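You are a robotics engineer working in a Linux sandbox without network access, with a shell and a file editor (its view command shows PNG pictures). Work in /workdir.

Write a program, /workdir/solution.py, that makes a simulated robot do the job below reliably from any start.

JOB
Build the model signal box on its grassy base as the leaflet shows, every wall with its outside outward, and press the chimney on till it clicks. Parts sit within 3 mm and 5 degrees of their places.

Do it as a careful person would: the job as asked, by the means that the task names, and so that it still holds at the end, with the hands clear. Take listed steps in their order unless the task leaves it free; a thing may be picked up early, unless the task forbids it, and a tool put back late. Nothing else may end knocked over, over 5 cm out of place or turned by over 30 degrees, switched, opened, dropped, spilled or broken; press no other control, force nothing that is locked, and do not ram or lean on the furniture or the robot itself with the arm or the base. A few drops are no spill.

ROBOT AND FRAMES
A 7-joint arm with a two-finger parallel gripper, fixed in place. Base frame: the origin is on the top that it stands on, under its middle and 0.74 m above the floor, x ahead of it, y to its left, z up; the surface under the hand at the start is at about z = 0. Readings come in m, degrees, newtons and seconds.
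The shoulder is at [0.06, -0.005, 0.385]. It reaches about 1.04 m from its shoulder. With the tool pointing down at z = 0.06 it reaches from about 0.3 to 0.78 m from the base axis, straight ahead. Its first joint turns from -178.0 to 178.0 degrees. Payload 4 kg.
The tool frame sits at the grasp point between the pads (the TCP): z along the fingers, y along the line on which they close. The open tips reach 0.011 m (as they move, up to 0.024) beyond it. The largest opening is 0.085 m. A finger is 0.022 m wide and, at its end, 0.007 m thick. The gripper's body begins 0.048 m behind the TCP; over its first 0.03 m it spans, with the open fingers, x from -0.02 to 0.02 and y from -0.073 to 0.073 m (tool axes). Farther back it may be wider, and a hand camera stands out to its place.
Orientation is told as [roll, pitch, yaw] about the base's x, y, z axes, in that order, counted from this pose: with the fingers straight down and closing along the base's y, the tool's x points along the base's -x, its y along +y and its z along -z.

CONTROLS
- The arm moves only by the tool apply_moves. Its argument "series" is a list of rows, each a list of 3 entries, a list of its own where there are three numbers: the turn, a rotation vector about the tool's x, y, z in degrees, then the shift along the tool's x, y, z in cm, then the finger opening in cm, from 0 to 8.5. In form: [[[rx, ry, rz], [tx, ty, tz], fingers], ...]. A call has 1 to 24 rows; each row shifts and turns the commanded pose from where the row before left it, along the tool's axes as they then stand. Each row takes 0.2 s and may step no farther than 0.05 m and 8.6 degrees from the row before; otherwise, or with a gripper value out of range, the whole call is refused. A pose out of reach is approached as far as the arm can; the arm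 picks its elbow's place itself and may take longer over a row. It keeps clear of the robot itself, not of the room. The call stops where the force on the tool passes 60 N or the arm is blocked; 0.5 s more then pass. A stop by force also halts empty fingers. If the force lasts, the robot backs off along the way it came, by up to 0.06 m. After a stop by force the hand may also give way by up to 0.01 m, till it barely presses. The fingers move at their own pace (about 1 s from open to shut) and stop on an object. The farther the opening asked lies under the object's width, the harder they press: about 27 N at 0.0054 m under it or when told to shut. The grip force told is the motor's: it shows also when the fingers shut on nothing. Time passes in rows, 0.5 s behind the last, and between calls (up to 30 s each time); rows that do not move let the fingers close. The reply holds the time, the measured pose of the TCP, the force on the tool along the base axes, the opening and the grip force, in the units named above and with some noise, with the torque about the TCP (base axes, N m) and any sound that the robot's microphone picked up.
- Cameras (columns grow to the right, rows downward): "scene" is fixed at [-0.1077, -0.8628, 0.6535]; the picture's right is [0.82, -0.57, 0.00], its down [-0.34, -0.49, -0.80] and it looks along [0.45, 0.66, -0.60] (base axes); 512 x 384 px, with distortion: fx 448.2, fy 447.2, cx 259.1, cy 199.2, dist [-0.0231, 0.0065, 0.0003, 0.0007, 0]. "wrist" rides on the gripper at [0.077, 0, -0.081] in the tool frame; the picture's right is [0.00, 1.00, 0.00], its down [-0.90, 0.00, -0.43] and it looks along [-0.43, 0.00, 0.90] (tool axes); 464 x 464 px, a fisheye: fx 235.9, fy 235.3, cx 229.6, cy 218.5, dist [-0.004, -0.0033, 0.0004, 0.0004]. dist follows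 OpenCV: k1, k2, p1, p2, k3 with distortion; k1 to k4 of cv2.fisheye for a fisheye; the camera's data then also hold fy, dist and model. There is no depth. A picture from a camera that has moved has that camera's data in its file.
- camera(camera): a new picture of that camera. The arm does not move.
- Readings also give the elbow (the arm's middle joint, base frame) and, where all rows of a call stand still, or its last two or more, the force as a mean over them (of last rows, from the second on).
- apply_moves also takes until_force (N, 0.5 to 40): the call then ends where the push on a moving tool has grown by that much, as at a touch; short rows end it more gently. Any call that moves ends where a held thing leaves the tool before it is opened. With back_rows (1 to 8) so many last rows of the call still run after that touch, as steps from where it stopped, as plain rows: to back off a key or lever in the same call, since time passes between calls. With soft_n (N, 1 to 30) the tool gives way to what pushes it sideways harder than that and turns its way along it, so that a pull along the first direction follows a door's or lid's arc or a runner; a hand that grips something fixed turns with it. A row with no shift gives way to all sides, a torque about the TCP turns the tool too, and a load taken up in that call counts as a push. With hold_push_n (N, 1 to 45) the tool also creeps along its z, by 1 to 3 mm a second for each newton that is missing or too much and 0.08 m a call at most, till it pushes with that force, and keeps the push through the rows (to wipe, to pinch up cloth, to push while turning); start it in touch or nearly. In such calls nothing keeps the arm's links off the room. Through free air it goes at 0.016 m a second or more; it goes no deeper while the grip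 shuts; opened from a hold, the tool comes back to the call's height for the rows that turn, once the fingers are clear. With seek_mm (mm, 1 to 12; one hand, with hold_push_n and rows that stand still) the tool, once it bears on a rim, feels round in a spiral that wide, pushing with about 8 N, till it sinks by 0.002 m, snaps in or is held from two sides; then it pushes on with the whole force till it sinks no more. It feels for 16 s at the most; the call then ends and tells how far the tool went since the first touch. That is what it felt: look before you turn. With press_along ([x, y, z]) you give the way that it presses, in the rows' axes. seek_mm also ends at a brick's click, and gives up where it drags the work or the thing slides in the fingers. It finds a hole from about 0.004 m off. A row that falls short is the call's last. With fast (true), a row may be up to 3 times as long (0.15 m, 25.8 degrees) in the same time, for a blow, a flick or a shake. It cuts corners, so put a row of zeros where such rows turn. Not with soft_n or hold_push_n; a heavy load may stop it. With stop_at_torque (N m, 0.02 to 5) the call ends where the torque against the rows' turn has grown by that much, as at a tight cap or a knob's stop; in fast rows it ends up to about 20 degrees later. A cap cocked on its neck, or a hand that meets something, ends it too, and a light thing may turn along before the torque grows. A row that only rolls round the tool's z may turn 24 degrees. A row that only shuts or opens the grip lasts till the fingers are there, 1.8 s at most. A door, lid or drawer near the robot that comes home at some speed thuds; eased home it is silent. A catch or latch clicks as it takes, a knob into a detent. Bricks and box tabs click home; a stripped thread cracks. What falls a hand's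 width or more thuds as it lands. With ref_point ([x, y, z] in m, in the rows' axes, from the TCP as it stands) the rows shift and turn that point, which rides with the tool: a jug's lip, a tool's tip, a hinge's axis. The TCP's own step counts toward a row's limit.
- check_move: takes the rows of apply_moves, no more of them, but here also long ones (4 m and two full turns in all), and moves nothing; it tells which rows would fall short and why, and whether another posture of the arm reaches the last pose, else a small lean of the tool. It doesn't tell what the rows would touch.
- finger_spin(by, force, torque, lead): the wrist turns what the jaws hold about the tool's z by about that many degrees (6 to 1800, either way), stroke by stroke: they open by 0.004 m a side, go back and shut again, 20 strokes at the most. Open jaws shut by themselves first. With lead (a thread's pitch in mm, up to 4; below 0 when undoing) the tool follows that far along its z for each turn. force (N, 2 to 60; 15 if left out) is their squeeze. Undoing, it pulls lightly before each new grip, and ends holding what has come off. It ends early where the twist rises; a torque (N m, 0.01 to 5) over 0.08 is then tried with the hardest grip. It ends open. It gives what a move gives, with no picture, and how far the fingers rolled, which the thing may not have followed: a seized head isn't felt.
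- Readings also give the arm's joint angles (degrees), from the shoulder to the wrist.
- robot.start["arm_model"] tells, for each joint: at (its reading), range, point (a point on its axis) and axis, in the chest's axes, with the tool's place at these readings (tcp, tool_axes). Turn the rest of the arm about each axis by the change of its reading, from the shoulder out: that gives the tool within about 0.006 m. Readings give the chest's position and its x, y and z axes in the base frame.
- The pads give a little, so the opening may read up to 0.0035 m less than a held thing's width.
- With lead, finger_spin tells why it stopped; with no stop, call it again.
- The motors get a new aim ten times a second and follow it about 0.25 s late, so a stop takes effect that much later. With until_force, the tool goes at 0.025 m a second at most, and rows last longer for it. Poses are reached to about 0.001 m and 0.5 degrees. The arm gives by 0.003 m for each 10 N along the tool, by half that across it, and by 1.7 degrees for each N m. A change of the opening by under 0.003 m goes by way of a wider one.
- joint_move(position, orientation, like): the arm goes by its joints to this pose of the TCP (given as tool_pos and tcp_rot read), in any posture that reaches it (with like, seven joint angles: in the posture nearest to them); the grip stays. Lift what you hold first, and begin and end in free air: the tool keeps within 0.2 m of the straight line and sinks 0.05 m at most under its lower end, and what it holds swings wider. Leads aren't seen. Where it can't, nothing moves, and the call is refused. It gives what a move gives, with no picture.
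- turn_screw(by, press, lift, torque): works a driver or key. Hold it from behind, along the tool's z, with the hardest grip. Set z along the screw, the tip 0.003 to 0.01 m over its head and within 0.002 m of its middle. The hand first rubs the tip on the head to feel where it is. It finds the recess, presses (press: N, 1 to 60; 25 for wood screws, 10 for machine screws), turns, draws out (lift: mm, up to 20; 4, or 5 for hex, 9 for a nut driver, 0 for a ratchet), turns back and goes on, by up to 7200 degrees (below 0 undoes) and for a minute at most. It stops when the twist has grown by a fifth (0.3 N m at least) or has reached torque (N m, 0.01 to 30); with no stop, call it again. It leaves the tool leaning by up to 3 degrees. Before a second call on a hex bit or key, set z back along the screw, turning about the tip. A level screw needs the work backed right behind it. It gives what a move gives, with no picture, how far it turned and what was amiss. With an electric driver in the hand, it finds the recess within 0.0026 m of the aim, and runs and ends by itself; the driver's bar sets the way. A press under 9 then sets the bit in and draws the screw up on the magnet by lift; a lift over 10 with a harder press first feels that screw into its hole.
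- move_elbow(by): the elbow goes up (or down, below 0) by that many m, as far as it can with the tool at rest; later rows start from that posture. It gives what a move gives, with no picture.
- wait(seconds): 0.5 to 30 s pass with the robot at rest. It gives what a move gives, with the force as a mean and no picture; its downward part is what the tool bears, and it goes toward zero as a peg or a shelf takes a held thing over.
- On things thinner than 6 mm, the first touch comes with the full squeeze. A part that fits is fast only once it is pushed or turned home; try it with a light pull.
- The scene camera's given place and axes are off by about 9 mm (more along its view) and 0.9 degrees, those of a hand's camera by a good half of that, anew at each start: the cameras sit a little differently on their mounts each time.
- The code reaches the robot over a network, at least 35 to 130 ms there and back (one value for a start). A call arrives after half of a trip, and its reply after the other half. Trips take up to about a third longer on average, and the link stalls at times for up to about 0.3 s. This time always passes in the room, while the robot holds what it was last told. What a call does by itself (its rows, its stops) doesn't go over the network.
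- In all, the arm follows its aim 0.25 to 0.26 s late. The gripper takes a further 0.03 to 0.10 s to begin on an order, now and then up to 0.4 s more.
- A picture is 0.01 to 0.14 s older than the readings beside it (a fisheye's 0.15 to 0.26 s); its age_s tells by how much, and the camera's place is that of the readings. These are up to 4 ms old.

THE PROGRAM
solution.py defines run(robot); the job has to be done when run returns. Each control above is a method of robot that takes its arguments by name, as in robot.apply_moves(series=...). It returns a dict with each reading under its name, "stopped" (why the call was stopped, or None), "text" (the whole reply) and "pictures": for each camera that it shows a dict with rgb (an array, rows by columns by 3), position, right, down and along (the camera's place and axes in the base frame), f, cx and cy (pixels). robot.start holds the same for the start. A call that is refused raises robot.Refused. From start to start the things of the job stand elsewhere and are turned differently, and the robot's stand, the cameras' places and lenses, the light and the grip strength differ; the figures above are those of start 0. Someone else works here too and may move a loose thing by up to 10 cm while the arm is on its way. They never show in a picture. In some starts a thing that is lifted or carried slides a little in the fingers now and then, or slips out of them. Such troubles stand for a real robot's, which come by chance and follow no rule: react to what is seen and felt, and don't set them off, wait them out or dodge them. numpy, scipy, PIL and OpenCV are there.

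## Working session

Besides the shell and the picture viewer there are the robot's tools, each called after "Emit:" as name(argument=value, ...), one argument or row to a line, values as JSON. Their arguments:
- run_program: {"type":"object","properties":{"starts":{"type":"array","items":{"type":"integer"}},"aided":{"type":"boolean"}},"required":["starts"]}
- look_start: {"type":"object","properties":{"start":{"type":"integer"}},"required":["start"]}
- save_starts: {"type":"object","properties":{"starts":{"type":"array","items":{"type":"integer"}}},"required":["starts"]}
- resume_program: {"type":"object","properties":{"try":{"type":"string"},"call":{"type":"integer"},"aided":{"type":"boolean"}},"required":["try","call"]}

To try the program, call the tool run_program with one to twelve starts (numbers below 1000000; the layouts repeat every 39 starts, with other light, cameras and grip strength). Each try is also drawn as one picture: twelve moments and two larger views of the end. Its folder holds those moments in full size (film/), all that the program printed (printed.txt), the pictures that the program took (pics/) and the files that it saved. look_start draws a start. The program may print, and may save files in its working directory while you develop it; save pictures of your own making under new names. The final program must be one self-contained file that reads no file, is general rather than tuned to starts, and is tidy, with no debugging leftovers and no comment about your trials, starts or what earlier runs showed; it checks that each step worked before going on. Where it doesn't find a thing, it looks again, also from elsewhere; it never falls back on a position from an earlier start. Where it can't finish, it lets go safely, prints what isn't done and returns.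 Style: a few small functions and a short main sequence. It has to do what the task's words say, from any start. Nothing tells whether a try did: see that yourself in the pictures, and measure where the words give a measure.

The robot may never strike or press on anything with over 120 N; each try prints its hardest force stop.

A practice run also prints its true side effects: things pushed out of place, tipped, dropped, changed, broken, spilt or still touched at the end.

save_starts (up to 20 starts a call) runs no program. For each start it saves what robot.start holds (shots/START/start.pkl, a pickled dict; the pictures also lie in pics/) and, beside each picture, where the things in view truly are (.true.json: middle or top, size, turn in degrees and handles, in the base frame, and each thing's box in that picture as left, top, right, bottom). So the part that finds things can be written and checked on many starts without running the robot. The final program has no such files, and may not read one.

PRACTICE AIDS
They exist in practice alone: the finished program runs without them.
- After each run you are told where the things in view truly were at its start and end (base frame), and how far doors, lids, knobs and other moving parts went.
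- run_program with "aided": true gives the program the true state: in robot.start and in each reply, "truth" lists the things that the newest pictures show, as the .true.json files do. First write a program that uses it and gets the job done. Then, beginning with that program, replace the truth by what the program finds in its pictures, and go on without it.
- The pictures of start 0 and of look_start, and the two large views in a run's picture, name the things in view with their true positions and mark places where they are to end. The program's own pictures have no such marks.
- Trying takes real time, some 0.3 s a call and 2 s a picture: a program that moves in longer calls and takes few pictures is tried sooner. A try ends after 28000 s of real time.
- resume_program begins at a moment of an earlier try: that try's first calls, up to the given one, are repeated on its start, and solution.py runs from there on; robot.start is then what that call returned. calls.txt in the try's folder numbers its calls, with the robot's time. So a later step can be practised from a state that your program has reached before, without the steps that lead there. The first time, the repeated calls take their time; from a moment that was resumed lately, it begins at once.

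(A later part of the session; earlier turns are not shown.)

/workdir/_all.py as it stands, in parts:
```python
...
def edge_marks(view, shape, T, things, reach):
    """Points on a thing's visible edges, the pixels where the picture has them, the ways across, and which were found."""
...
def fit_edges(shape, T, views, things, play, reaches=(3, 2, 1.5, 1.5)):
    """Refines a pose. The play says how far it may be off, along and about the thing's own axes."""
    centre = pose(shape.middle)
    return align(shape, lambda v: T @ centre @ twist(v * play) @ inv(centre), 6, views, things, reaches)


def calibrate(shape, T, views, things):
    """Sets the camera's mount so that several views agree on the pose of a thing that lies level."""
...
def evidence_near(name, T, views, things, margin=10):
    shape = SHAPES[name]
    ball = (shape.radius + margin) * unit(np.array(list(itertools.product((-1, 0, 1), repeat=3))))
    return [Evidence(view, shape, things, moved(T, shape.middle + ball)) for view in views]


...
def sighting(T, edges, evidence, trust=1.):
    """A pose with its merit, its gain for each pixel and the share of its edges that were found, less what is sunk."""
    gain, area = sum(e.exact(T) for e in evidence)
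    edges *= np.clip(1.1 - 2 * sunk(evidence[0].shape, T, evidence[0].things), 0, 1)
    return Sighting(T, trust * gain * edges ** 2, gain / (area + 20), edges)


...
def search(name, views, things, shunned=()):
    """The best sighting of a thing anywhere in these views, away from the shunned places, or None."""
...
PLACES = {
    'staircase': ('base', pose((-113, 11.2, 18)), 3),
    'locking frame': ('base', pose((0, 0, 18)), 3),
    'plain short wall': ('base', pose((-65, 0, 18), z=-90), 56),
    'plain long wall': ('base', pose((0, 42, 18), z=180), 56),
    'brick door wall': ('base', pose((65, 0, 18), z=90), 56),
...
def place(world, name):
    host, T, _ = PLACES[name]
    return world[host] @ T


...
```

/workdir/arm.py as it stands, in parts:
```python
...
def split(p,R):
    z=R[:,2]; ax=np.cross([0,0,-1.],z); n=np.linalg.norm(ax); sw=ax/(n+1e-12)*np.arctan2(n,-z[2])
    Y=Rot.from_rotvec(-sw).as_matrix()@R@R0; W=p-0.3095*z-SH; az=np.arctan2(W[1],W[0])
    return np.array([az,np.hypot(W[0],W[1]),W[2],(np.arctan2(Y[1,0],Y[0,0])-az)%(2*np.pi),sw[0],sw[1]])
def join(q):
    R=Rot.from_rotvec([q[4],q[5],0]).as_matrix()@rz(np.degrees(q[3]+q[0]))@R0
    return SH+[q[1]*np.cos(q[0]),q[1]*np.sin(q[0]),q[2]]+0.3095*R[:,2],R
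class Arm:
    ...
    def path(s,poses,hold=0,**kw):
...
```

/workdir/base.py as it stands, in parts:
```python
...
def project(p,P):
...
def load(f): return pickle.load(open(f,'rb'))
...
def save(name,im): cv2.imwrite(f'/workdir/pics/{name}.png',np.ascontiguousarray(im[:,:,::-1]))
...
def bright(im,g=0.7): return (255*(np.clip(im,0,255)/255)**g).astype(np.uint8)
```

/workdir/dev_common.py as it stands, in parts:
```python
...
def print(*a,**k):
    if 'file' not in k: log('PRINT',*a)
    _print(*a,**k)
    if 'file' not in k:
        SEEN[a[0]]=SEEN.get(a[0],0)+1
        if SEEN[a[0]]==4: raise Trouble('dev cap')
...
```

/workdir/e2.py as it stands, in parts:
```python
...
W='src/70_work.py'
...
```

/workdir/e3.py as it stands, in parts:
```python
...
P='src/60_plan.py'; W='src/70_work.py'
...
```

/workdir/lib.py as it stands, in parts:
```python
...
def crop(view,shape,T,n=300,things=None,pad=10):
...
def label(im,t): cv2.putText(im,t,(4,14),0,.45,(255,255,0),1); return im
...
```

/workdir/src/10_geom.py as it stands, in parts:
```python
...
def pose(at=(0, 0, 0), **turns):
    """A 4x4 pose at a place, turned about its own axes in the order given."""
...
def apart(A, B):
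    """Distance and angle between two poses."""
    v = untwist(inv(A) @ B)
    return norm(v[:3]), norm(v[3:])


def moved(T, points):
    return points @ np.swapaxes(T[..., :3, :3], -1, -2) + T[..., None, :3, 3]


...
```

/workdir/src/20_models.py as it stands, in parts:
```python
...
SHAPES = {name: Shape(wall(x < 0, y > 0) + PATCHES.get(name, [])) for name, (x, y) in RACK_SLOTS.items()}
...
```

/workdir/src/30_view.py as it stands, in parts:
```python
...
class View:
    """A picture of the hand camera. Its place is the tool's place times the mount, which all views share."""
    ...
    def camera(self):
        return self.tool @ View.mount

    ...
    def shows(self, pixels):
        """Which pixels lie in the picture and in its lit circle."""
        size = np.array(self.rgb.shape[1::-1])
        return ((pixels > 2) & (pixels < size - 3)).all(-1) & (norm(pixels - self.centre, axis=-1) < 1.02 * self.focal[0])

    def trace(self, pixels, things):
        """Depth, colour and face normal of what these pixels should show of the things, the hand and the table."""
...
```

```bash
cd /workdir; cat > verify.py <<'EOF'
# offline check of a finished unaided try from its own wrist pictures
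from lib import *
from multiprocessing import Pool
NOM=np.eye(4); NOM[:3,:3]=Rotation.from_matrix(np.c_[(0,1,0),(-.9018,0,-.4322),(-.4322,0,.9018)]).as_matrix(); NOM[:3,3]=(76.9,0,-81.6)
BASES=json.load(open('/workdir/bases.json'))
def views_of(run,s):
    out=[]
    for f in sorted(glob.glob(f'/workdir/runs/{run:03d}_start{s}/pics/*_wrist.json'),key=lambda f:int(os.path.basename(f).split('_')[0])):
        p=json.load(open(f)); p['rgb']=cv2.imread(f[:-4]+'png')[...,::-1].copy()
        C=np.eye(4); C[:3,:3]=Rotation.from_matrix(np.c_[p['right'],p['down'],p['along']]).as_matrix(); C[:3,3]=np.multiply(p['position'],1000)
        v=View(p,C@inv(NOM),30.); v.n=int(os.path.basename(f).split('_')[0]); out.append(v)
    return out
def one(a):
    run,s=a
    V=views_of(run,s); View.mount=NOM
    x,y,yaw=BASES[str(s)]; B=pose((x,y,0),z=yaw)@pose((35.7,0,0))
    st=[(SHAPES['stand'],np.eye(4))]
    B1,e=calibrate(SHAPES['base'],B,V[1:11],st)
    if e<.5:
        View.mount=NOM; f=search('base',V[1:7],st); B0,e=calibrate(SHAPES['base'],f.pose,V[1:11],st)
        if e<.5:
            View.mount=NOM; B1,e=calibrate(SHAPES['base'],B,V[11:21],st)
        else: B1=B
    names=list(PLACES); W={'base':B1}
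    for n in names: W[n]=place(W,n)
    c=B1[:3,3]+(0,0,70)
    near=[v for v in V[11:] if v.shows(v.project(c[None]))[0] and norm(v.camera[:3,3]-c)<330]
    # stage of each picture: the number of parts that are seen in place, in order
    stage=0; log_=[]
    for v in near:
        while stage<len(names):
            n=names[stage]; others=[(SHAPES[k],W[k]) for k in ['base']+names[:stage]]
            sg=sighting(*fit_edges(SHAPES[n],W[n],[v],others,(1,1,.2,.5,.2,.7)),evidence_near(n,W[n],[v],others))
            if sg.edges>.42 and sg.colours>.5: stage+=1
            break
        v.stage=stage
    pickle.dump(dict(W=W,mount=View.mount,near=[(v.n,v.stage) for v in near],e=e),open(f'/workdir/runs/ver_{run}_{s}.pkl','wb'))
    return s,round(e,2),np.round(apart(B,B1),1),' '.join(f'{v.n}:{v.stage}' for v in near)
if __name__=='__main__':
    run=int(sys.argv[1])
    with Pool(min(8,os.cpu_count())) as P:
        for r in P.imap(one,[(run,int(s)) for s in sys.argv[2:]]): print(*r)
EOF
cat > bases.json <<'EOF'
{"207":[306,-64,-93],"208":[304,-125,-94],"209":[278,-171,92],"210":[313,68,-94],"211":[317,-107,-84],"212":[295,80,-90],"213":[365,-13,-94],"214":[324,-109,-94],"216":[276,-125,92],"217":[297,-83,-86],"218":[302,-160,-86]}
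EOF
nproc; time python3 verify.py 32 207 208 209 210 211 212 213 214 216 217 218
```

```text
2
207 0.66 [0.7 0.2] 58:0 83:0 86:1 91:1 117:1 136:2 140:2 143:2 161:2 189:2 192:3 215:4 235:4 257:4 275:5 296:5 313:6 332:6 335:6 368:7 371:7 376:7 380:7 388:7 405:8 409:8 413:8 426:8 445:8 464:9 487:10 505:10 526:11 531:11 544:11 561:12 582:12 621:13 624:13 633:13 641:13 653:14 656:14 660:14 671:14 682:15
208 0.7 [1.  0.2] 60:0 100:1 105:1 115:1 127:1 150:2 168:2 190:3 215:3 231:4 252:4 281:5 285:5 311:5 327:6 335:6 347:6 367:7 387:7 402:8 423:8 441:9 445:9 448:9 469:9 491:10 511:10 534:11 558:11 574:12 578:12 596:12 610:13 626:13 646:14 650:14 654:14 664:14 682:15
209 0.65 [0.8 0.1] 40:0 45:0 55:0 79:1 103:1 142:2 147:2 152:2 170:2 186:3 207:3 225:4 229:4 234:4 245:4 260:5 263:5 283:6 302:6 322:6 374:7 377:7 395:7 415:8 433:8 451:9 455:9 459:9 469:9 507:9 526:10 562:10 566:10 578:10 595:11 605:11 614:11 635:12 653:12 677:13 693:13 736:14 739:14 756:14 777:15 780:15 783:15
210 0.71 [0.4 0.4] 45:0 63:0 79:0 84:0 88:0 109:1 131:2 152:2 165:3 185:3 198:4 220:4 242:5 259:5 276:6 284:6 299:6 316:7 332:7 353:8 370:8 386:9 409:9 429:10 432:10 450:10 469:11 489:11 527:12 530:12 547:12 561:13 576:13 596:14 599:14 603:14 610:14 626:15 629:15 632:15
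211 0.67 [0.5 0.1] 67:0 86:0 89:0 94:1 115:1 128:2 149:2 171:3 195:3 213:4 216:4 238:4 261:5 265:5 268:5 295:5 317:6 325:6 335:6 355:7 373:7 395:8 414:8 430:8 448:9 469:10 473:10 476:10 493:10 514:11 533:11 552:12 571:12 594:13 611:13 631:14 650:14 673:15
212 0.75 [0.5 0.1] 85:0 90:0 104:0 126:0 131:1 134:1 159:1 163:1 185:1 208:2 212:2 229:2 251:3 275:3 292:4 314:4 333:5 351:5 370:6 373:6 378:6 388:6 429:7 432:7 441:7 449:7 466:8 490:8 511:9 532:9 551:10 570:10 588:11 615:11 641:12 644:12 664:12 688:13 707:13 733:14 753:14 773:15
213 0.7 [0.3 0.5] 101:0 119:1 123:1 128:1 150:1 169:2 188:2 208:3 228:3 245:4 265:5 287:5 309:5 323:6 344:6 365:7 385:7 407:8 535:8 556:9 573:9 599:10 602:10 618:10 643:11 664:11 689:12 694:12 711:12 724:13 742:13 766:14 785:14 807:15 810:15 813:15
214 0.73 [1.8 0.3] 47:0 91:0 107:1 115:1 120:1 125:1 132:1 171:2 174:2 183:2 192:3 210:3 229:4 250:4 271:4 295:5 299:5 319:6 340:6 360:6 383:7 400:7 413:8 430:8 464:9 467:9 486:9 502:10 642:11 661:11 681:11 696:12 699:12 718:12 735:13 751:13 768:14 783:14 804:14
216 0.72 [0.7 0. ] 58:0 81:1 102:1 128:2 133:2 137:2 153:2 185:3 188:3 210:3 235:4 238:4 243:4 251:4 258:4 272:4 293:4 297:4 301:4 312:4 326:5 347:5 370:6 388:6 414:7 432:7 448:8 466:8 478:9 486:9 532:9 553:10 557:10 604:10 619:10 645:11 648:11 652:11 656:11 667:11 686:12 702:12 721:13 737:13 760:14 781:14 799:15 803:15 806:15
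217 0.77 [0.7 0.5] 61:0 77:1 82:1 87:1 104:1 123:2 144:2 168:3 230:3 240:4 262:4 274:5 295:5 313:6 329:6 361:7 364:7 380:7 401:8 424:8 444:9 448:9 452:9 468:9 483:10 501:10 520:11 542:11 558:12 578:12 600:13 616:13 633:14 651:14 663:15
218 0.74 [0.4 0.1] 41:0 47:0 98:0 114:1 134:1 153:2 179:2 200:3 220:3 232:4 251:4 269:5 286:5 308:6 323:6 340:7 364:7 385:8 407:8 422:8 425:9 429:9 450:9 474:10 494:10 517:11 536:11 554:12 578:12 598:13 616:13 635:14 658:14 680:15
real	1m8.275s
user	1m55.520s
sys	0m8.559s
```

```bash
cd /workdir; cat > verify2.py <<'EOF'
from verify import *
def two(a):
    run,s=a
    d=pickle.load(open(f'/workdir/runs/ver_{run}_{s}.pkl','rb')); V={v.n:v for v in views_of(run,s)}; View.mount=d['mount']; W=d['W']; names=list(PLACES)
    at=lambda *ks:[V[n] for n,k in d['near'] if k in ks]
    res=[]
    for i,n in enumerate(names):
        last=6 if i<6 else 13 if i<13 else 15
        if n=='staircase': last=15
        vs=at(last-1,last)[-4:] if i+1<=last-1 else at(last)[-3:]
        if n=='staircase': vs=at(12,13,14,15)[-6:]
        others=[(SHAPES[k],W[k]) for k in ['base']+names[:last] if k!=n]
        best=None
        for sh in [(0,0,0),(3.5,0,0),(-3.5,0,0),(0,3.5,0),(0,-3.5,0),(0,0,3.5)]:
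            T,e=fit_edges(SHAPES[n],W[n]@pose(sh),vs,others,np.array((2,2,2,3,3,3)))
            sg=sighting(T,e,evidence_near(n,W[n],vs,others))
            m=e*3+sg.colours
            if best is None or m>best[0]: best=(m,T,e)
        M=pose(SHAPES[n].middle); dd,aa=apart(best[1]@M,W[n]@M)
        if n=='stove': aa=np.degrees(np.arccos(min(1,best[1][2,2])))
        res.append((n,dd,aa,best[2]))
    tiles=[]
    for k,idx in ((6,0),(6,-1),(13,0),(13,-1)):
        v=at(k)[idx]; S=SHAPES['floor']; T=W['floor']@pose((0,0,-56 if k==6 else 0))
        tiles.append(label(crop(v,S,T,380,things=[],pad=12),f'{s} #{v.n} stage {k}'))
    return s,res,tiles
if __name__=='__main__':
    run=int(sys.argv[1]); ALL=[]
    with Pool(2) as P:
        for s,res,tiles in P.imap(two,[(run,int(s)) for s in sys.argv[2:]]):
            print(s,'max %.1f mm %.1f deg, least edges %.2f'%(max(r[1] for r in res),max(r[2] for r in res),min(r[3] for r in res)),
                  [(n,round(d,1),round(a,1),round(e,2)) for n,d,a,e in res if d>2 or a>3 or e<.35]); ALL.append(np.hstack(tiles))
    for i in range(0,len(ALL),3): save(f'ver{i//3}',np.vstack(ALL[i:i+3]))
EOF
time python3 verify2.py 32 207 208 209 210 211 212 213 214 216 217 218 | sed 's/np.float64//g'
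```

```text
207 max 3.4 mm 2.9 deg, least edges 0.15 [('staircase', (3.4), (0.4), (0.26)), ('brick door wall', (2.1), (2.5), (0.15)), ('stove', (2.2), (0.2), (0.69)), ('boarded door wall', (2.0), (1.5), (0.51)), ('roof', (2.7), (0.7), (0.57))]
208 max 3.2 mm 3.7 deg, least edges 0.30 [('staircase', (3.2), (2.1), (0.3)), ('locking frame', (1.5), (3.7), (0.67)), ('plain short wall', (3.0), (1.0), (0.48)), ('plain long wall', (2.3), (1.8), (0.7)), ('boarded door wall', (2.9), (3.5), (0.59)), ('long glazed wall', (2.6), (0.6), (0.71)), ('roof', (3.2), (0.8), (0.65))]
209 max 4.1 mm 2.1 deg, least edges 0.48 [('long glazed wall', (4.1), (0.5), (0.62))]
210 max 4.5 mm 2.4 deg, least edges 0.40 [('staircase', (3.7), (0.2), (0.4)), ('plain short wall', (2.5), (0.7), (0.54)), ('windowed wall', (2.5), (0.7), (0.76)), ('lever frame', (4.5), (2.4), (0.67)), ('long glazed wall', (2.3), (0.9), (0.74))]
211 max 5.4 mm 2.2 deg, least edges 0.33 [('brick door wall', (1.7), (2.2), (0.33)), ('windowed wall', (2.2), (0.2), (0.75)), ('boarded door wall', (2.9), (1.3), (0.55)), ('long glazed wall', (5.4), (0.4), (0.64)), ('chimney', (2.2), (1.9), (0.64))]
212 max 3.1 mm 2.1 deg, least edges 0.41 [('plain short wall', (3.1), (0.6), (0.41)), ('long boarded wall', (2.9), (1.4), (0.81))]
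213 max 3.1 mm 2.2 deg, least edges 0.39 [('staircase', (3.1), (1.2), (0.68)), ('lever frame', (2.5), (1.6), (0.53)), ('roof', (2.5), (0.4), (0.6)), ('chimney', (2.3), (2.1), (0.55))]multiprocessing.pool.RemoteTraceback: 
"""
Traceback (most recent call last):
  File "/workdir/verify2.py", line 15, in two
    T,e=fit_edges(SHAPES[n],W[n]@pose(sh),vs,others,np.array((2,2,2,3,3,3)))
        ~~~~~~~~~^^^^^^^^^^^^^^^^^^^^^^^^^^^^^^^^^^^^^^^^^^^^^^^^^^^^^^^^^^^
  File "/workdir/_all.py", line 527, in fit_edges
    return align(shape, lambda v: T @ centre @ twist(v * play) @ inv(centre), 6, views, things, reaches)
  File "/workdir/_all.py", line 517, in align
    miss = misses(v)
  File "/workdir/_all.py", line 510, in misses
    return np.concatenate([((view.project(moved(T, points[found])) - pixels[found]) * across[found]).sum(1)
           ~~~~~~~~~~~~~~^^^^^^^^^^^^^^^^^^^^^^^^^^^^^^^^^^^^^^^^^^^^^^^^^^^^^^^^^^^^^^^^^^^^^^^^^^^^^^^^^^
ValueError: need at least one array to concatenate
"""

The above exception was the direct cause of the following exception:

Traceback (most recent call last):
  File "/workdir/verify2.py", line 30, in <module>
    for s,res,tiles in P.imap(two,[(run,int(s)) for s in sys.argv[2:]]):
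                       ~~~~~~^^^^^^^^^^^^^^^^^^^^^^^^^^^^^^^^^^^^^^^^^^
ValueError: need at least one array to concatenate

real	6m1.097s
user	11m12.790s
sys	0m38.789s
```

```bash
cd /workdir; cat > verify3.py <<'EOF'
from verify import *
def tiles(run,s,n,stages,count=4,size=300):
    d=pickle.load(open(f'/workdir/runs/ver_{run}_{s}.pkl','rb')); V={v.n:v for v in views_of(run,s)}; View.mount=d['mount']; W=d['W']; names=list(PLACES)
    sc=[]
    for k,st in d['near']:
        if st in stages:
            v=V[k]; others=[(SHAPES[o],W[o]) for o in ['base']+names[:st] if o!=n]
            m=edge_marks(v,SHAPES[n],W[n],others,2)
            sc.append((m[3].sum()/norm(v.camera[:3,3]-W[n][:3,3]),k,st))
    out=[label(crop(V[k],SHAPES[n],W[n],size),f'{s} #{k} st{st} {n}') for _,k,st in sorted(sorted(sc)[::-1][:count],key=lambda t:t[1])]
    return np.hstack(out+[np.zeros_like(out[0])]*(count-len(out)))
if __name__=='__main__':
    save('a',np.vstack([tiles(32,210,'lever frame',range(9,14),5),tiles(32,213,'staircase',range(1,16),5),tiles(32,210,'staircase',range(1,16),5),tiles(32,211,'long glazed wall',range(13,16),5)]))
EOF
time python3 verify3.py
```

```text
real	0m5.416s
user	0m5.207s
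sys	0m0.180s
```

View /workdir/pics/a.png

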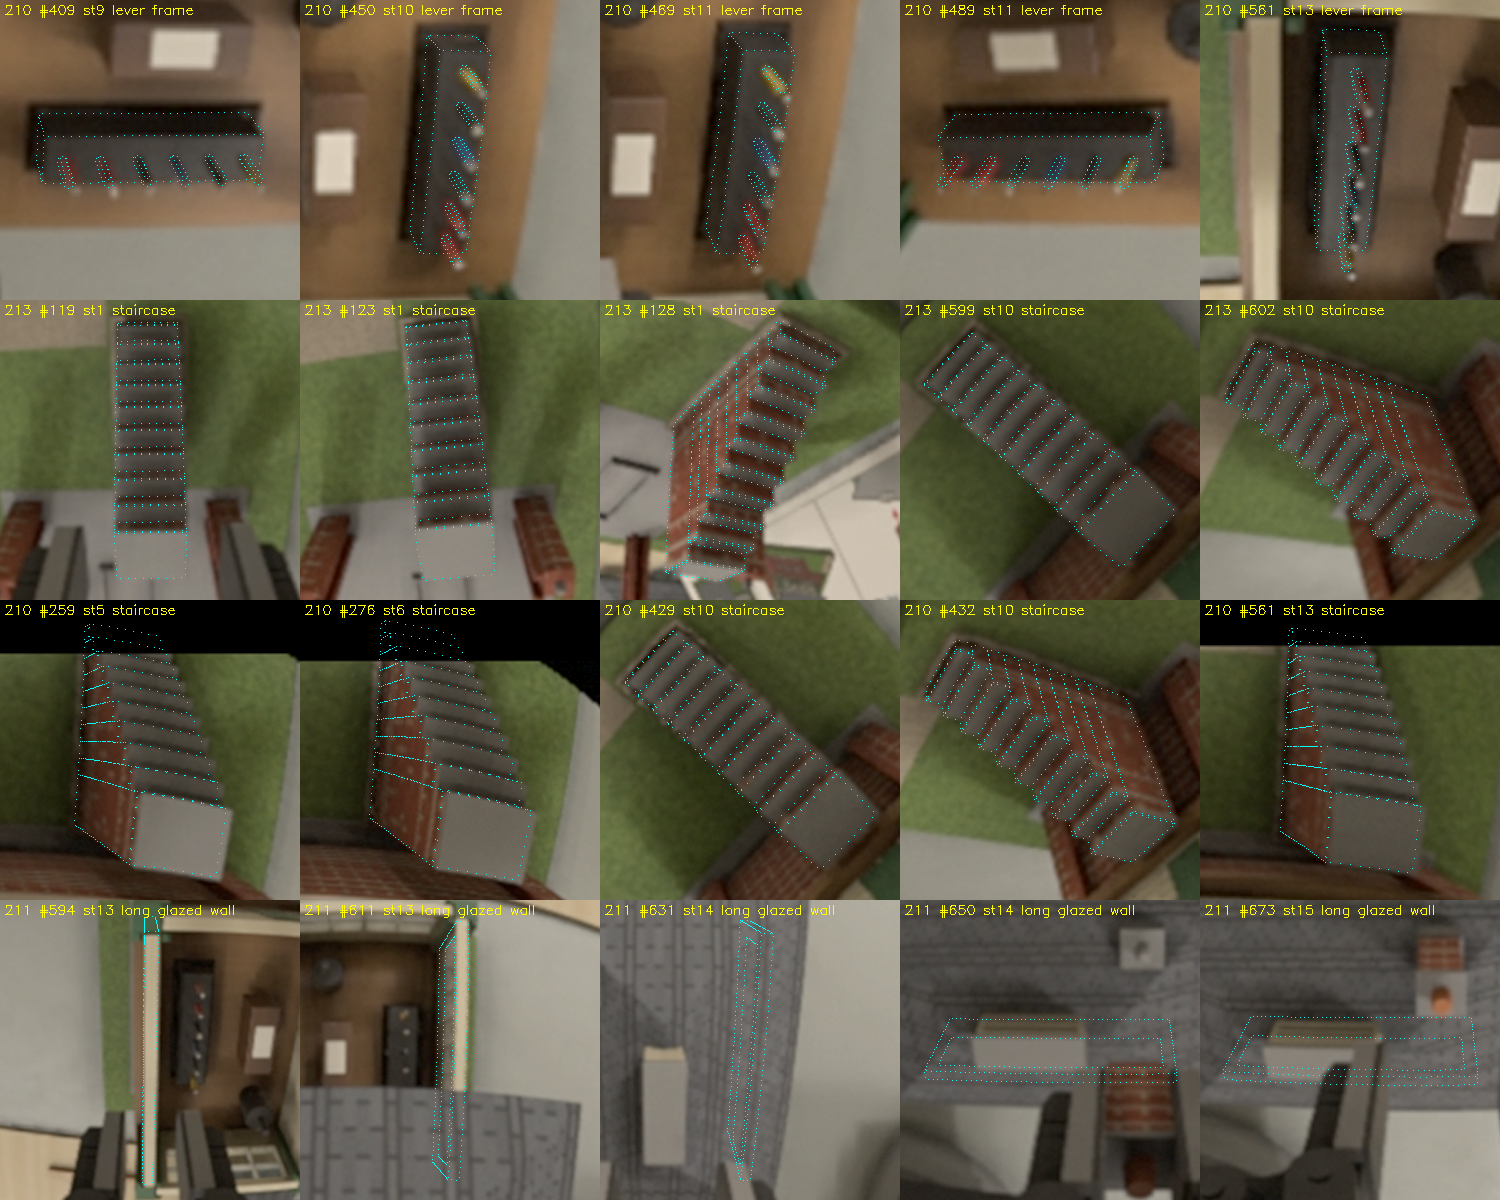

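```bash
cd /workdir; cat > verify4.py <<'EOF'
from verify import *
def overlay(v,centre_shape,T,parts,others,n=380,pad=6):
    uv=v.project(moved(T,centre_shape.corners)); lo,hi=uv.min(0)-pad,uv.max(0)+pad; z=n/(hi-lo).max(); mid=(lo+hi)/2
    A=np.array([[z,0,n/2-z*mid[0]],[0,z,n/2-z*mid[1]]]); im=cv2.warpAffine(v.rgb,A,(n,n),flags=cv2.INTER_CUBIC)
    im=np.uint8(255*(im/255.)**.62); eye=v.camera[:3,3]
    for S,T in parts:
        e=moved(inv(T),eye[None])[0]; P,tan,f,g=S.edges; up=S.planes[:,:3]@e+S.planes[:,3]>0
        P=moved(T,P[(up[f]!=up[g])|(up[f]&((S.planes[f,:3]*S.planes[g,:3]).sum(1)<0.88))])
        px=v.project(P); d=v.trace(px,others)[0]
        for u in px[d>norm(P-eye,axis=1)-1]@A[:,:2].T+A[:,2]:
            if np.abs(u).max()<5000: cv2.circle(im,tuple(np.round(u).astype(int)),0,(0,255,255),-1)
    return im
def row(run,s):
    d=pickle.load(open(f'/workdir/runs/ver_{run}_{s}.pkl','rb')); V={v.n:v for v in views_of(run,s)}; View.mount=d['mount']; W=d['W']; names=list(PLACES)
    at=lambda k:[V[n] for n,st in d['near'] if st==k]; th=lambda ns:[(SHAPES[k],W[k]) for k in ns]; out=[]
    for k,idx in ((6,0),(6,-1),(13,0),(13,-1)):
        v=at(k)[idx]
        out.append(label(overlay(v,SHAPES['floor'],W['floor']@pose((0,0,-56 if k==6 else 0)),th(names[:6] if k==6 else names[7:13]),th(['base']+names[:k])),f'{s} #{v.n} stage {k}'))
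    return np.hstack(out)
if __name__=='__main__':
    R=[row(int(sys.argv[1]),int(s)) for s in sys.argv[2:]]
    for i in range(0,len(R),3): save(f'ver{i//3}',np.vstack(R[i:i+3]))
EOF
time python3 verify4.py 32 207 208 209 210 211 212 213 214 216 217 218
```

```text
real	0m10.642s
user	0m10.368s
sys	0m0.228s
```

View /workdir/pics/ver0.png

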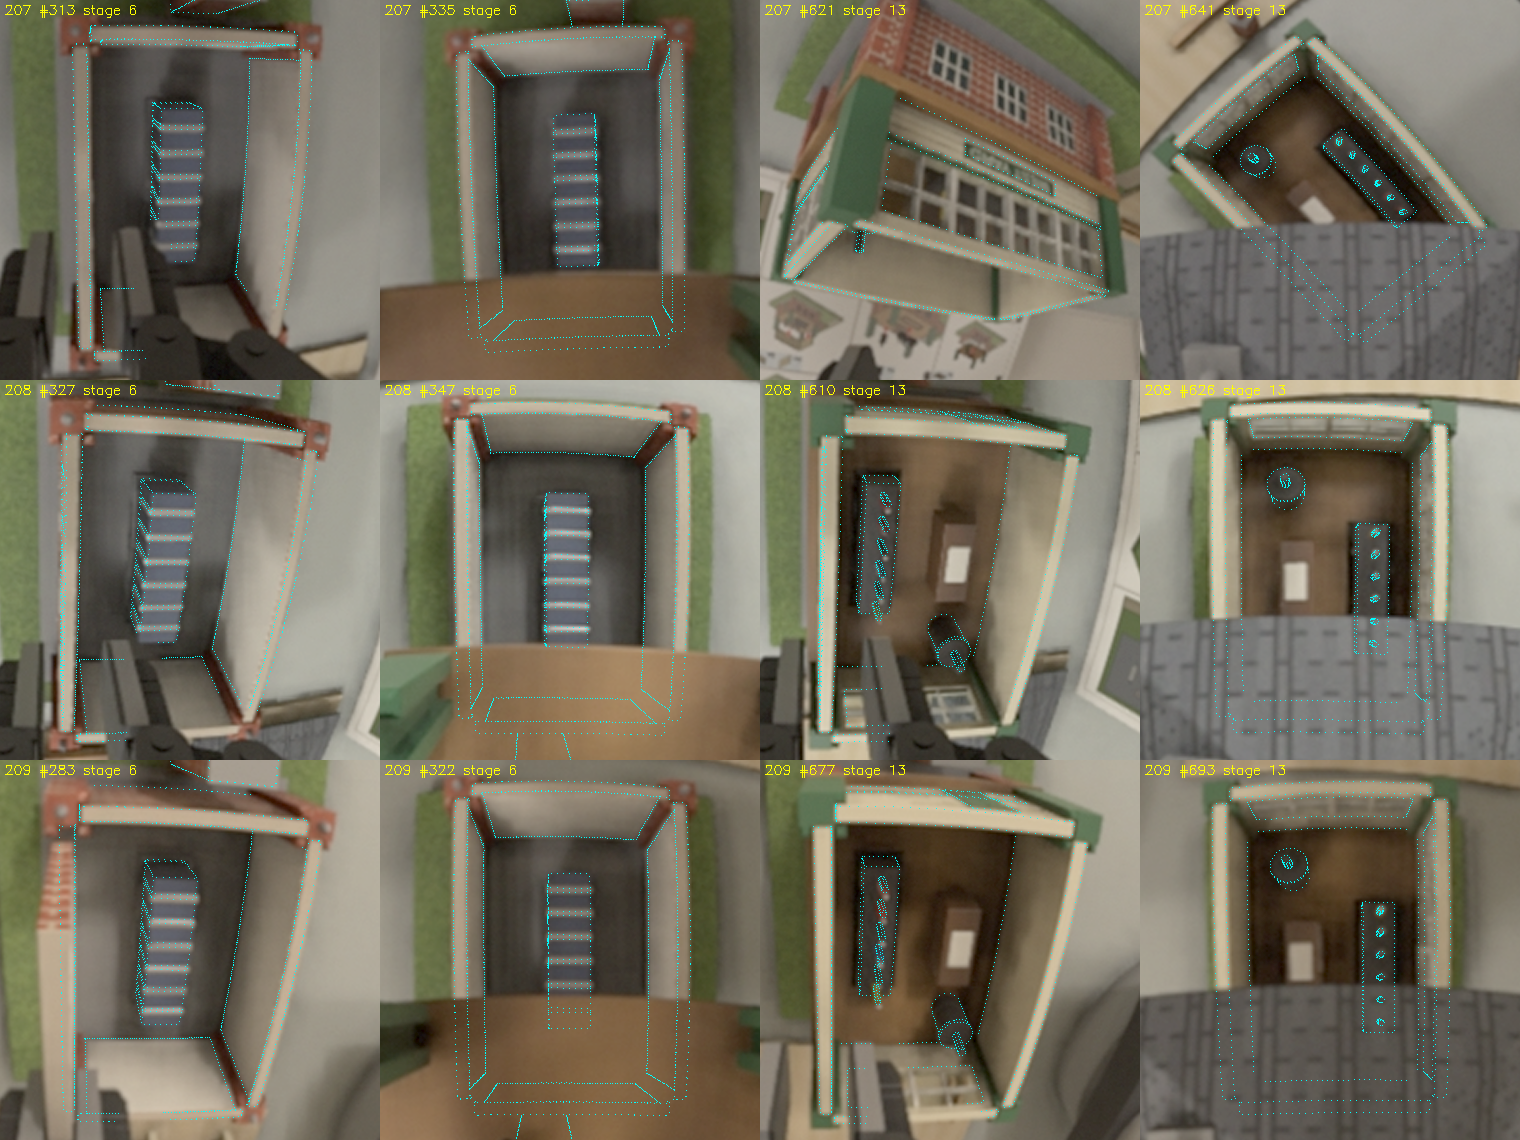

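View /workdir/pics/ver1.png

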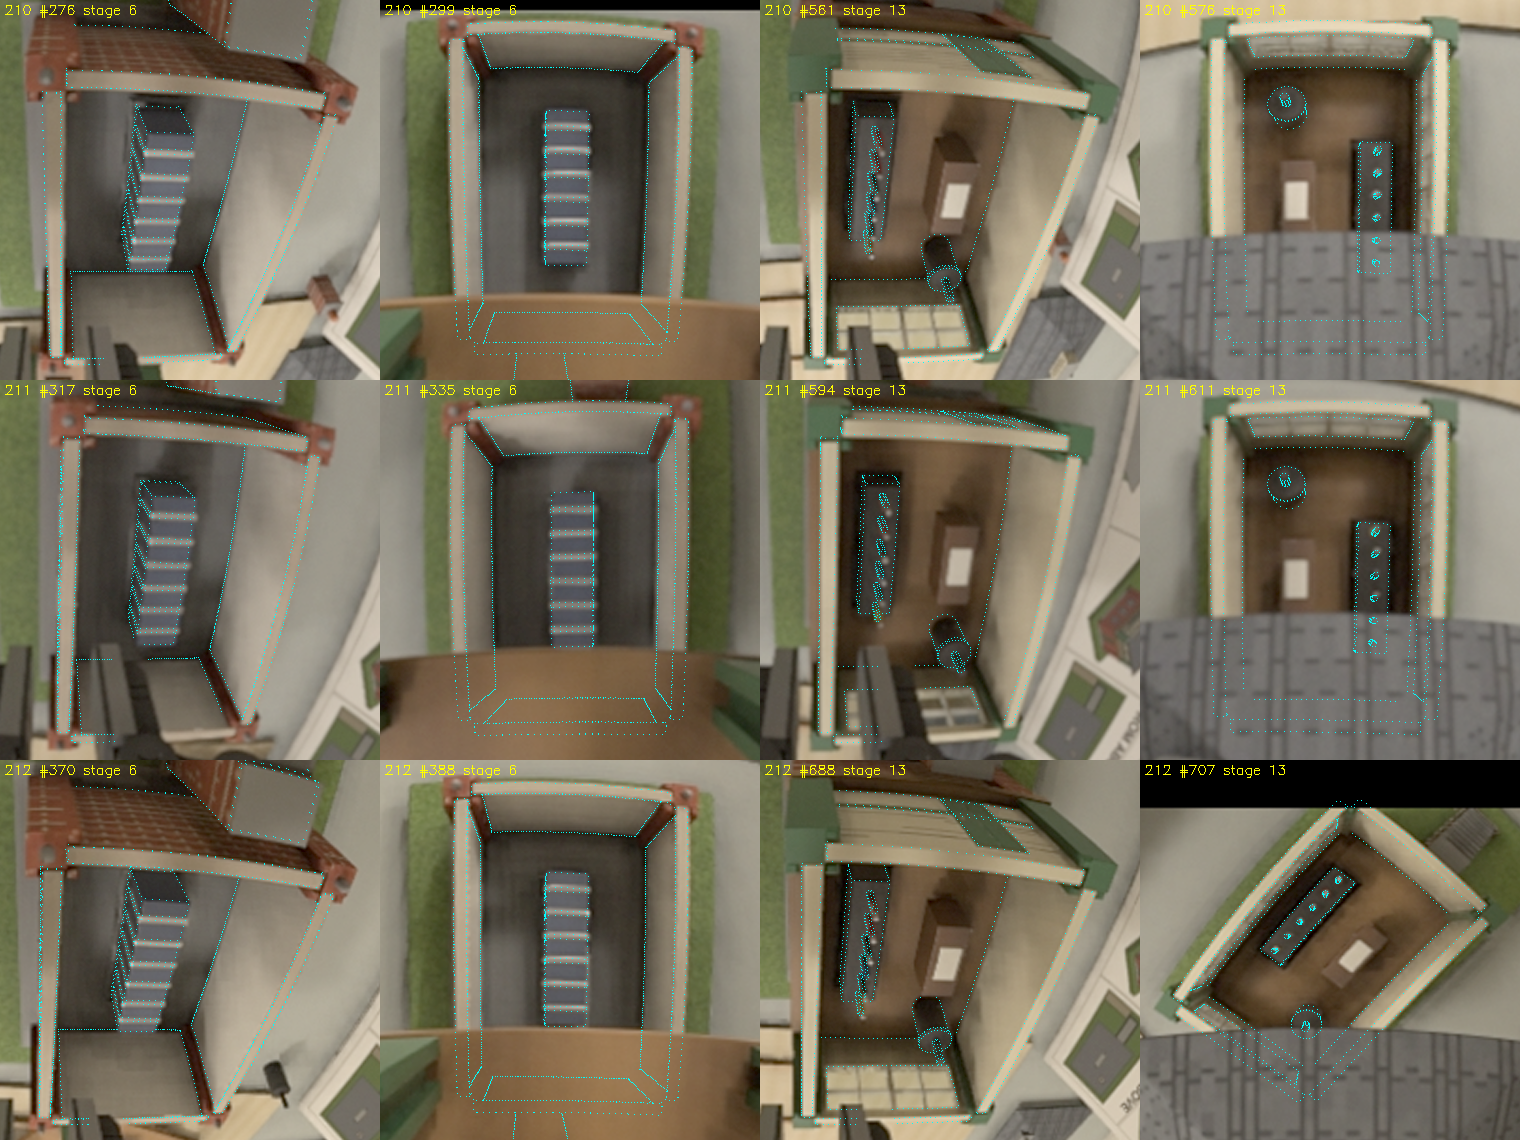

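View /workdir/pics/ver2.png

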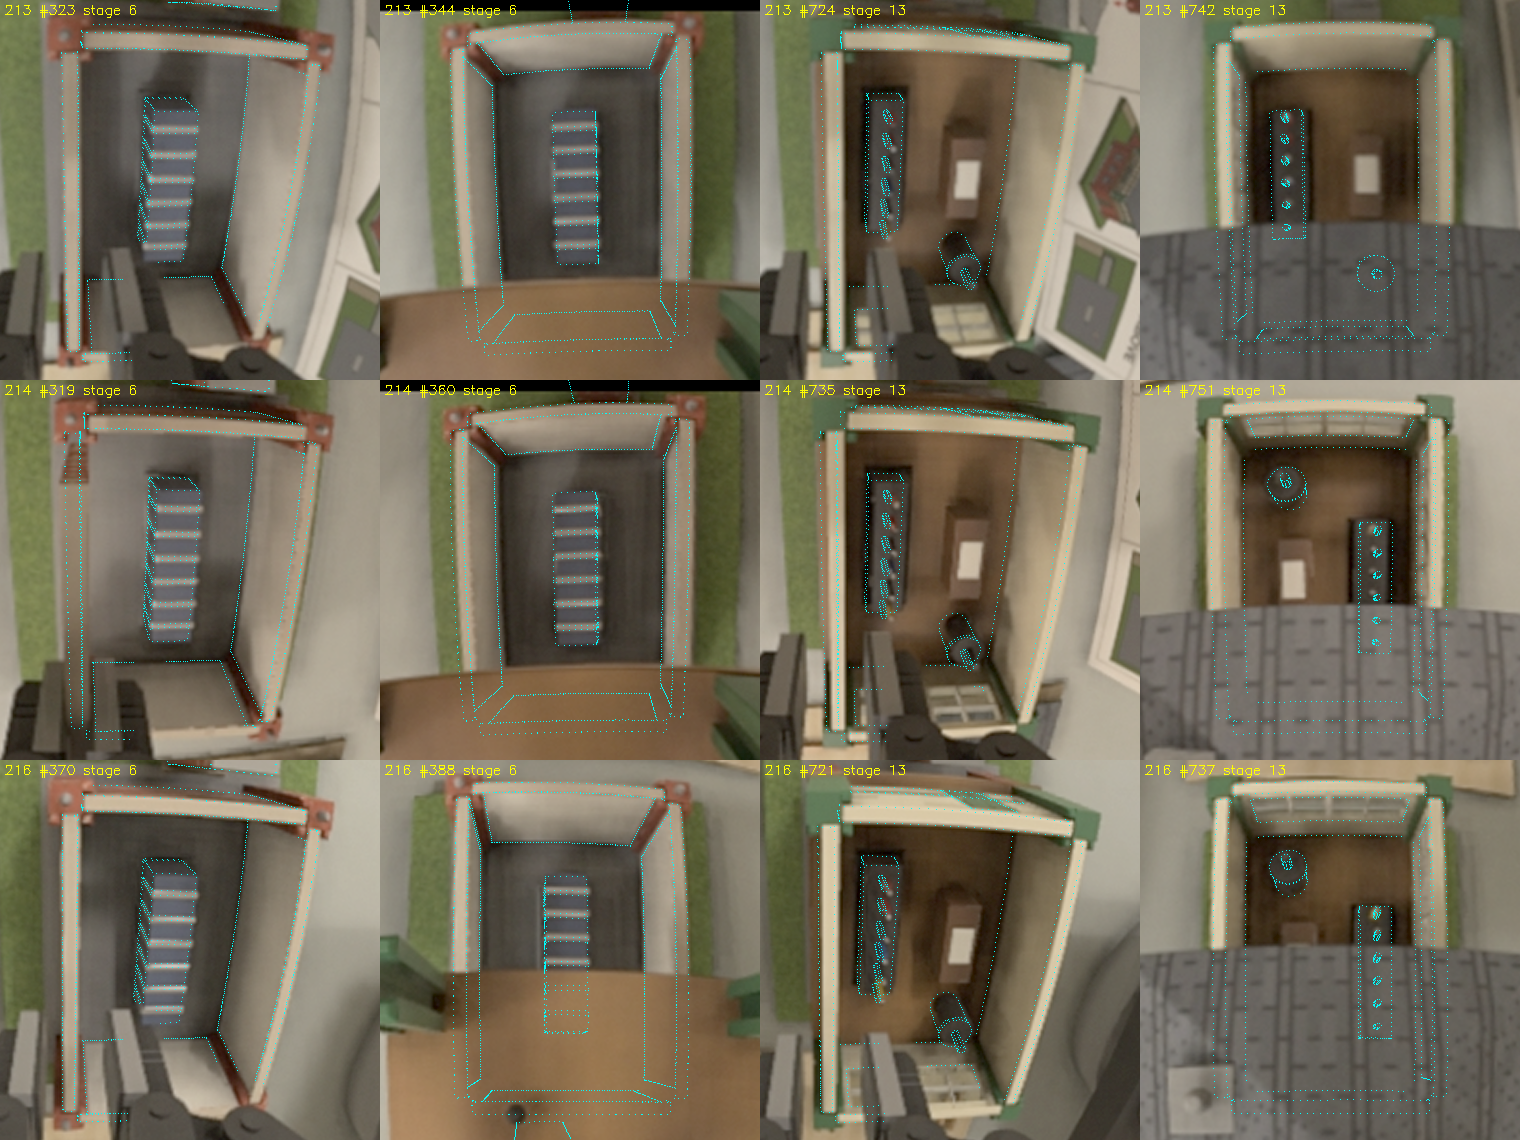

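View /workdir/pics/ver3.png

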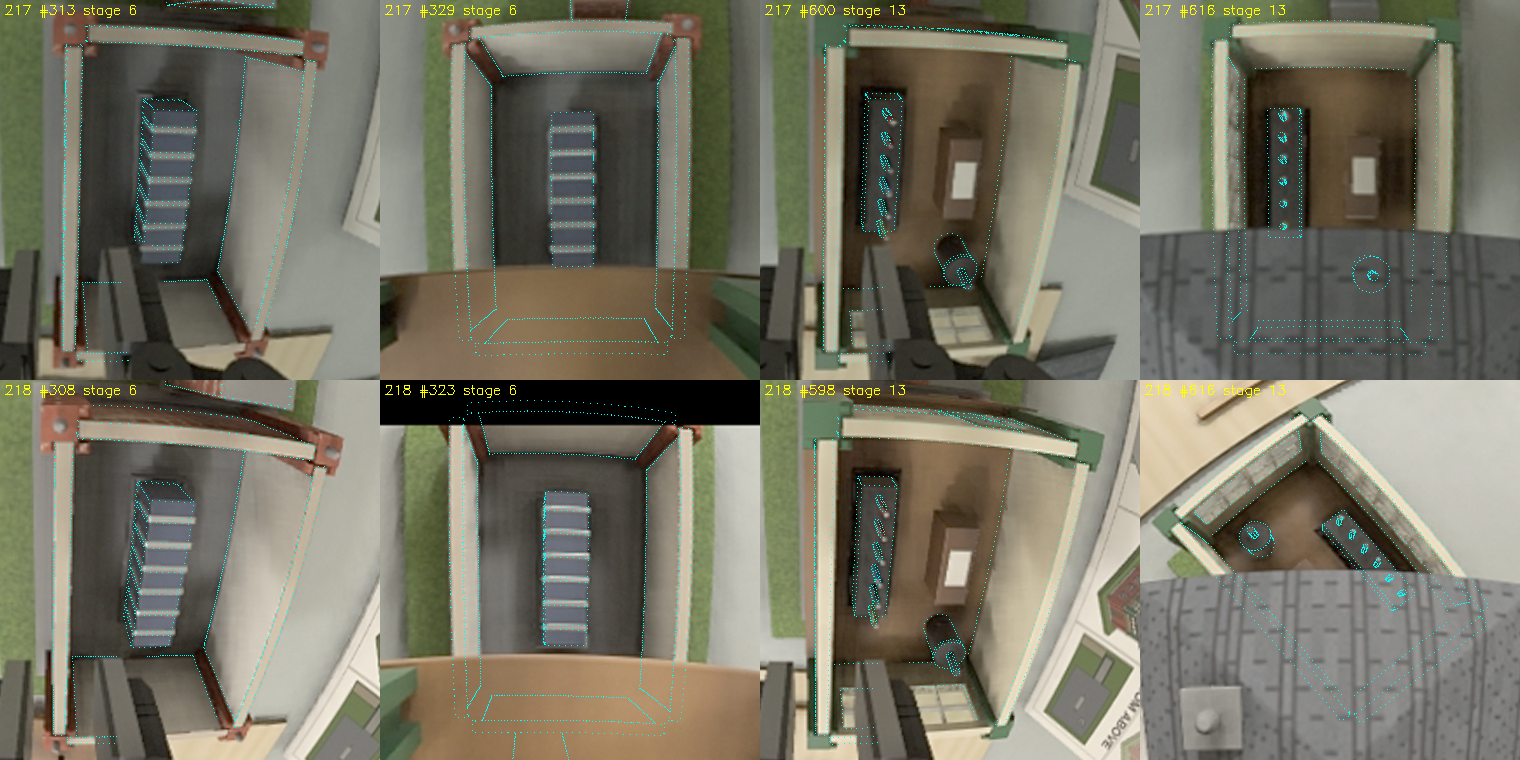

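```bash
cd /workdir; cat > verify5.py <<'EOF'
from verify import *
def ctx(run,s):
    d=pickle.load(open(f'/workdir/runs/ver_{run}_{s}.pkl','rb')); V={v.n:v for v in views_of(run,s)}; View.mount=d['mount']; return d,V,d['W']
def plane(v,T,xs,ys,f,px=4):
    x,y=np.meshgrid(np.arange(*xs,1/px),np.arange(ys[1],ys[0],-1/px))
    return cv2.remap(v.rgb,np.float32(v.project(moved(T,np.stack(f(x,y),-1)))),None,cv2.INTER_CUBIC)
def best(d,V,W,n,stages):
    names=list(PLACES); sc=[]
    for k,st in d['near']:
        if st in stages:
            v=V[k]; m=edge_marks(v,SHAPES[n],W[n],[(SHAPES[o],W[o]) for o in ['base']+names[:st] if o!=n],2)
            sc.append((m[3].sum()/norm(v.camera[:3,3]-W[n][:3,3]),k,st))
    return max(sc)[1:]
if __name__=='__main__':
    run=int(sys.argv[1]); L=[];S=[]
    for s in map(int,sys.argv[2:]):
        d,V,W=ctx(run,s)
        k,st=best(d,V,W,'lever frame',range(10,13))
        im=plane(V[k],W['lever frame'],(-42,42),(-21,21),lambda x,y:(x,y,0*x+20),3); im=np.uint8(255*(im/255.)**.6)
        L.append(label(im,f'{s} #{k} stair side = left'))
        k,st=best(d,V,W,'staircase',range(10,16))
        S.append(label(crop(V[k],SHAPES['staircase'],W['staircase'],252),f'{s} #{k} st{st}'))
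    pad=lambda A:A+[np.zeros_like(A[0])]*(12-len(A)); L,S=pad(L),pad(S)
    save('a',np.vstack([np.hstack(L[:6]),np.hstack(L[6:]),np.hstack(S[:6]),np.hstack(S[6:])]))
EOF
python3 verify5.py 32 207 208 209 210 211 212 213 214 216 217 218
cat > v6.py <<'EOF'
from verify5 import *
T=[]
for s,lo,hi in ((214,503,662),(217,169,263)):
    d,V,W=ctx(32,s)
    T+=[label(bright(cv2.resize(v.rgb[40:400,50:410],(300,300))),f'{s} #{n}') for n,v in V.items() if lo<n<hi]
print(len(T)); T+=[np.zeros_like(T[0])]*(-len(T)%6)
save('b',np.vstack([np.hstack(T[i:i+6]) for i in range(0,len(T),6)]))
EOF
python3 v6.py
```

```text
38
```

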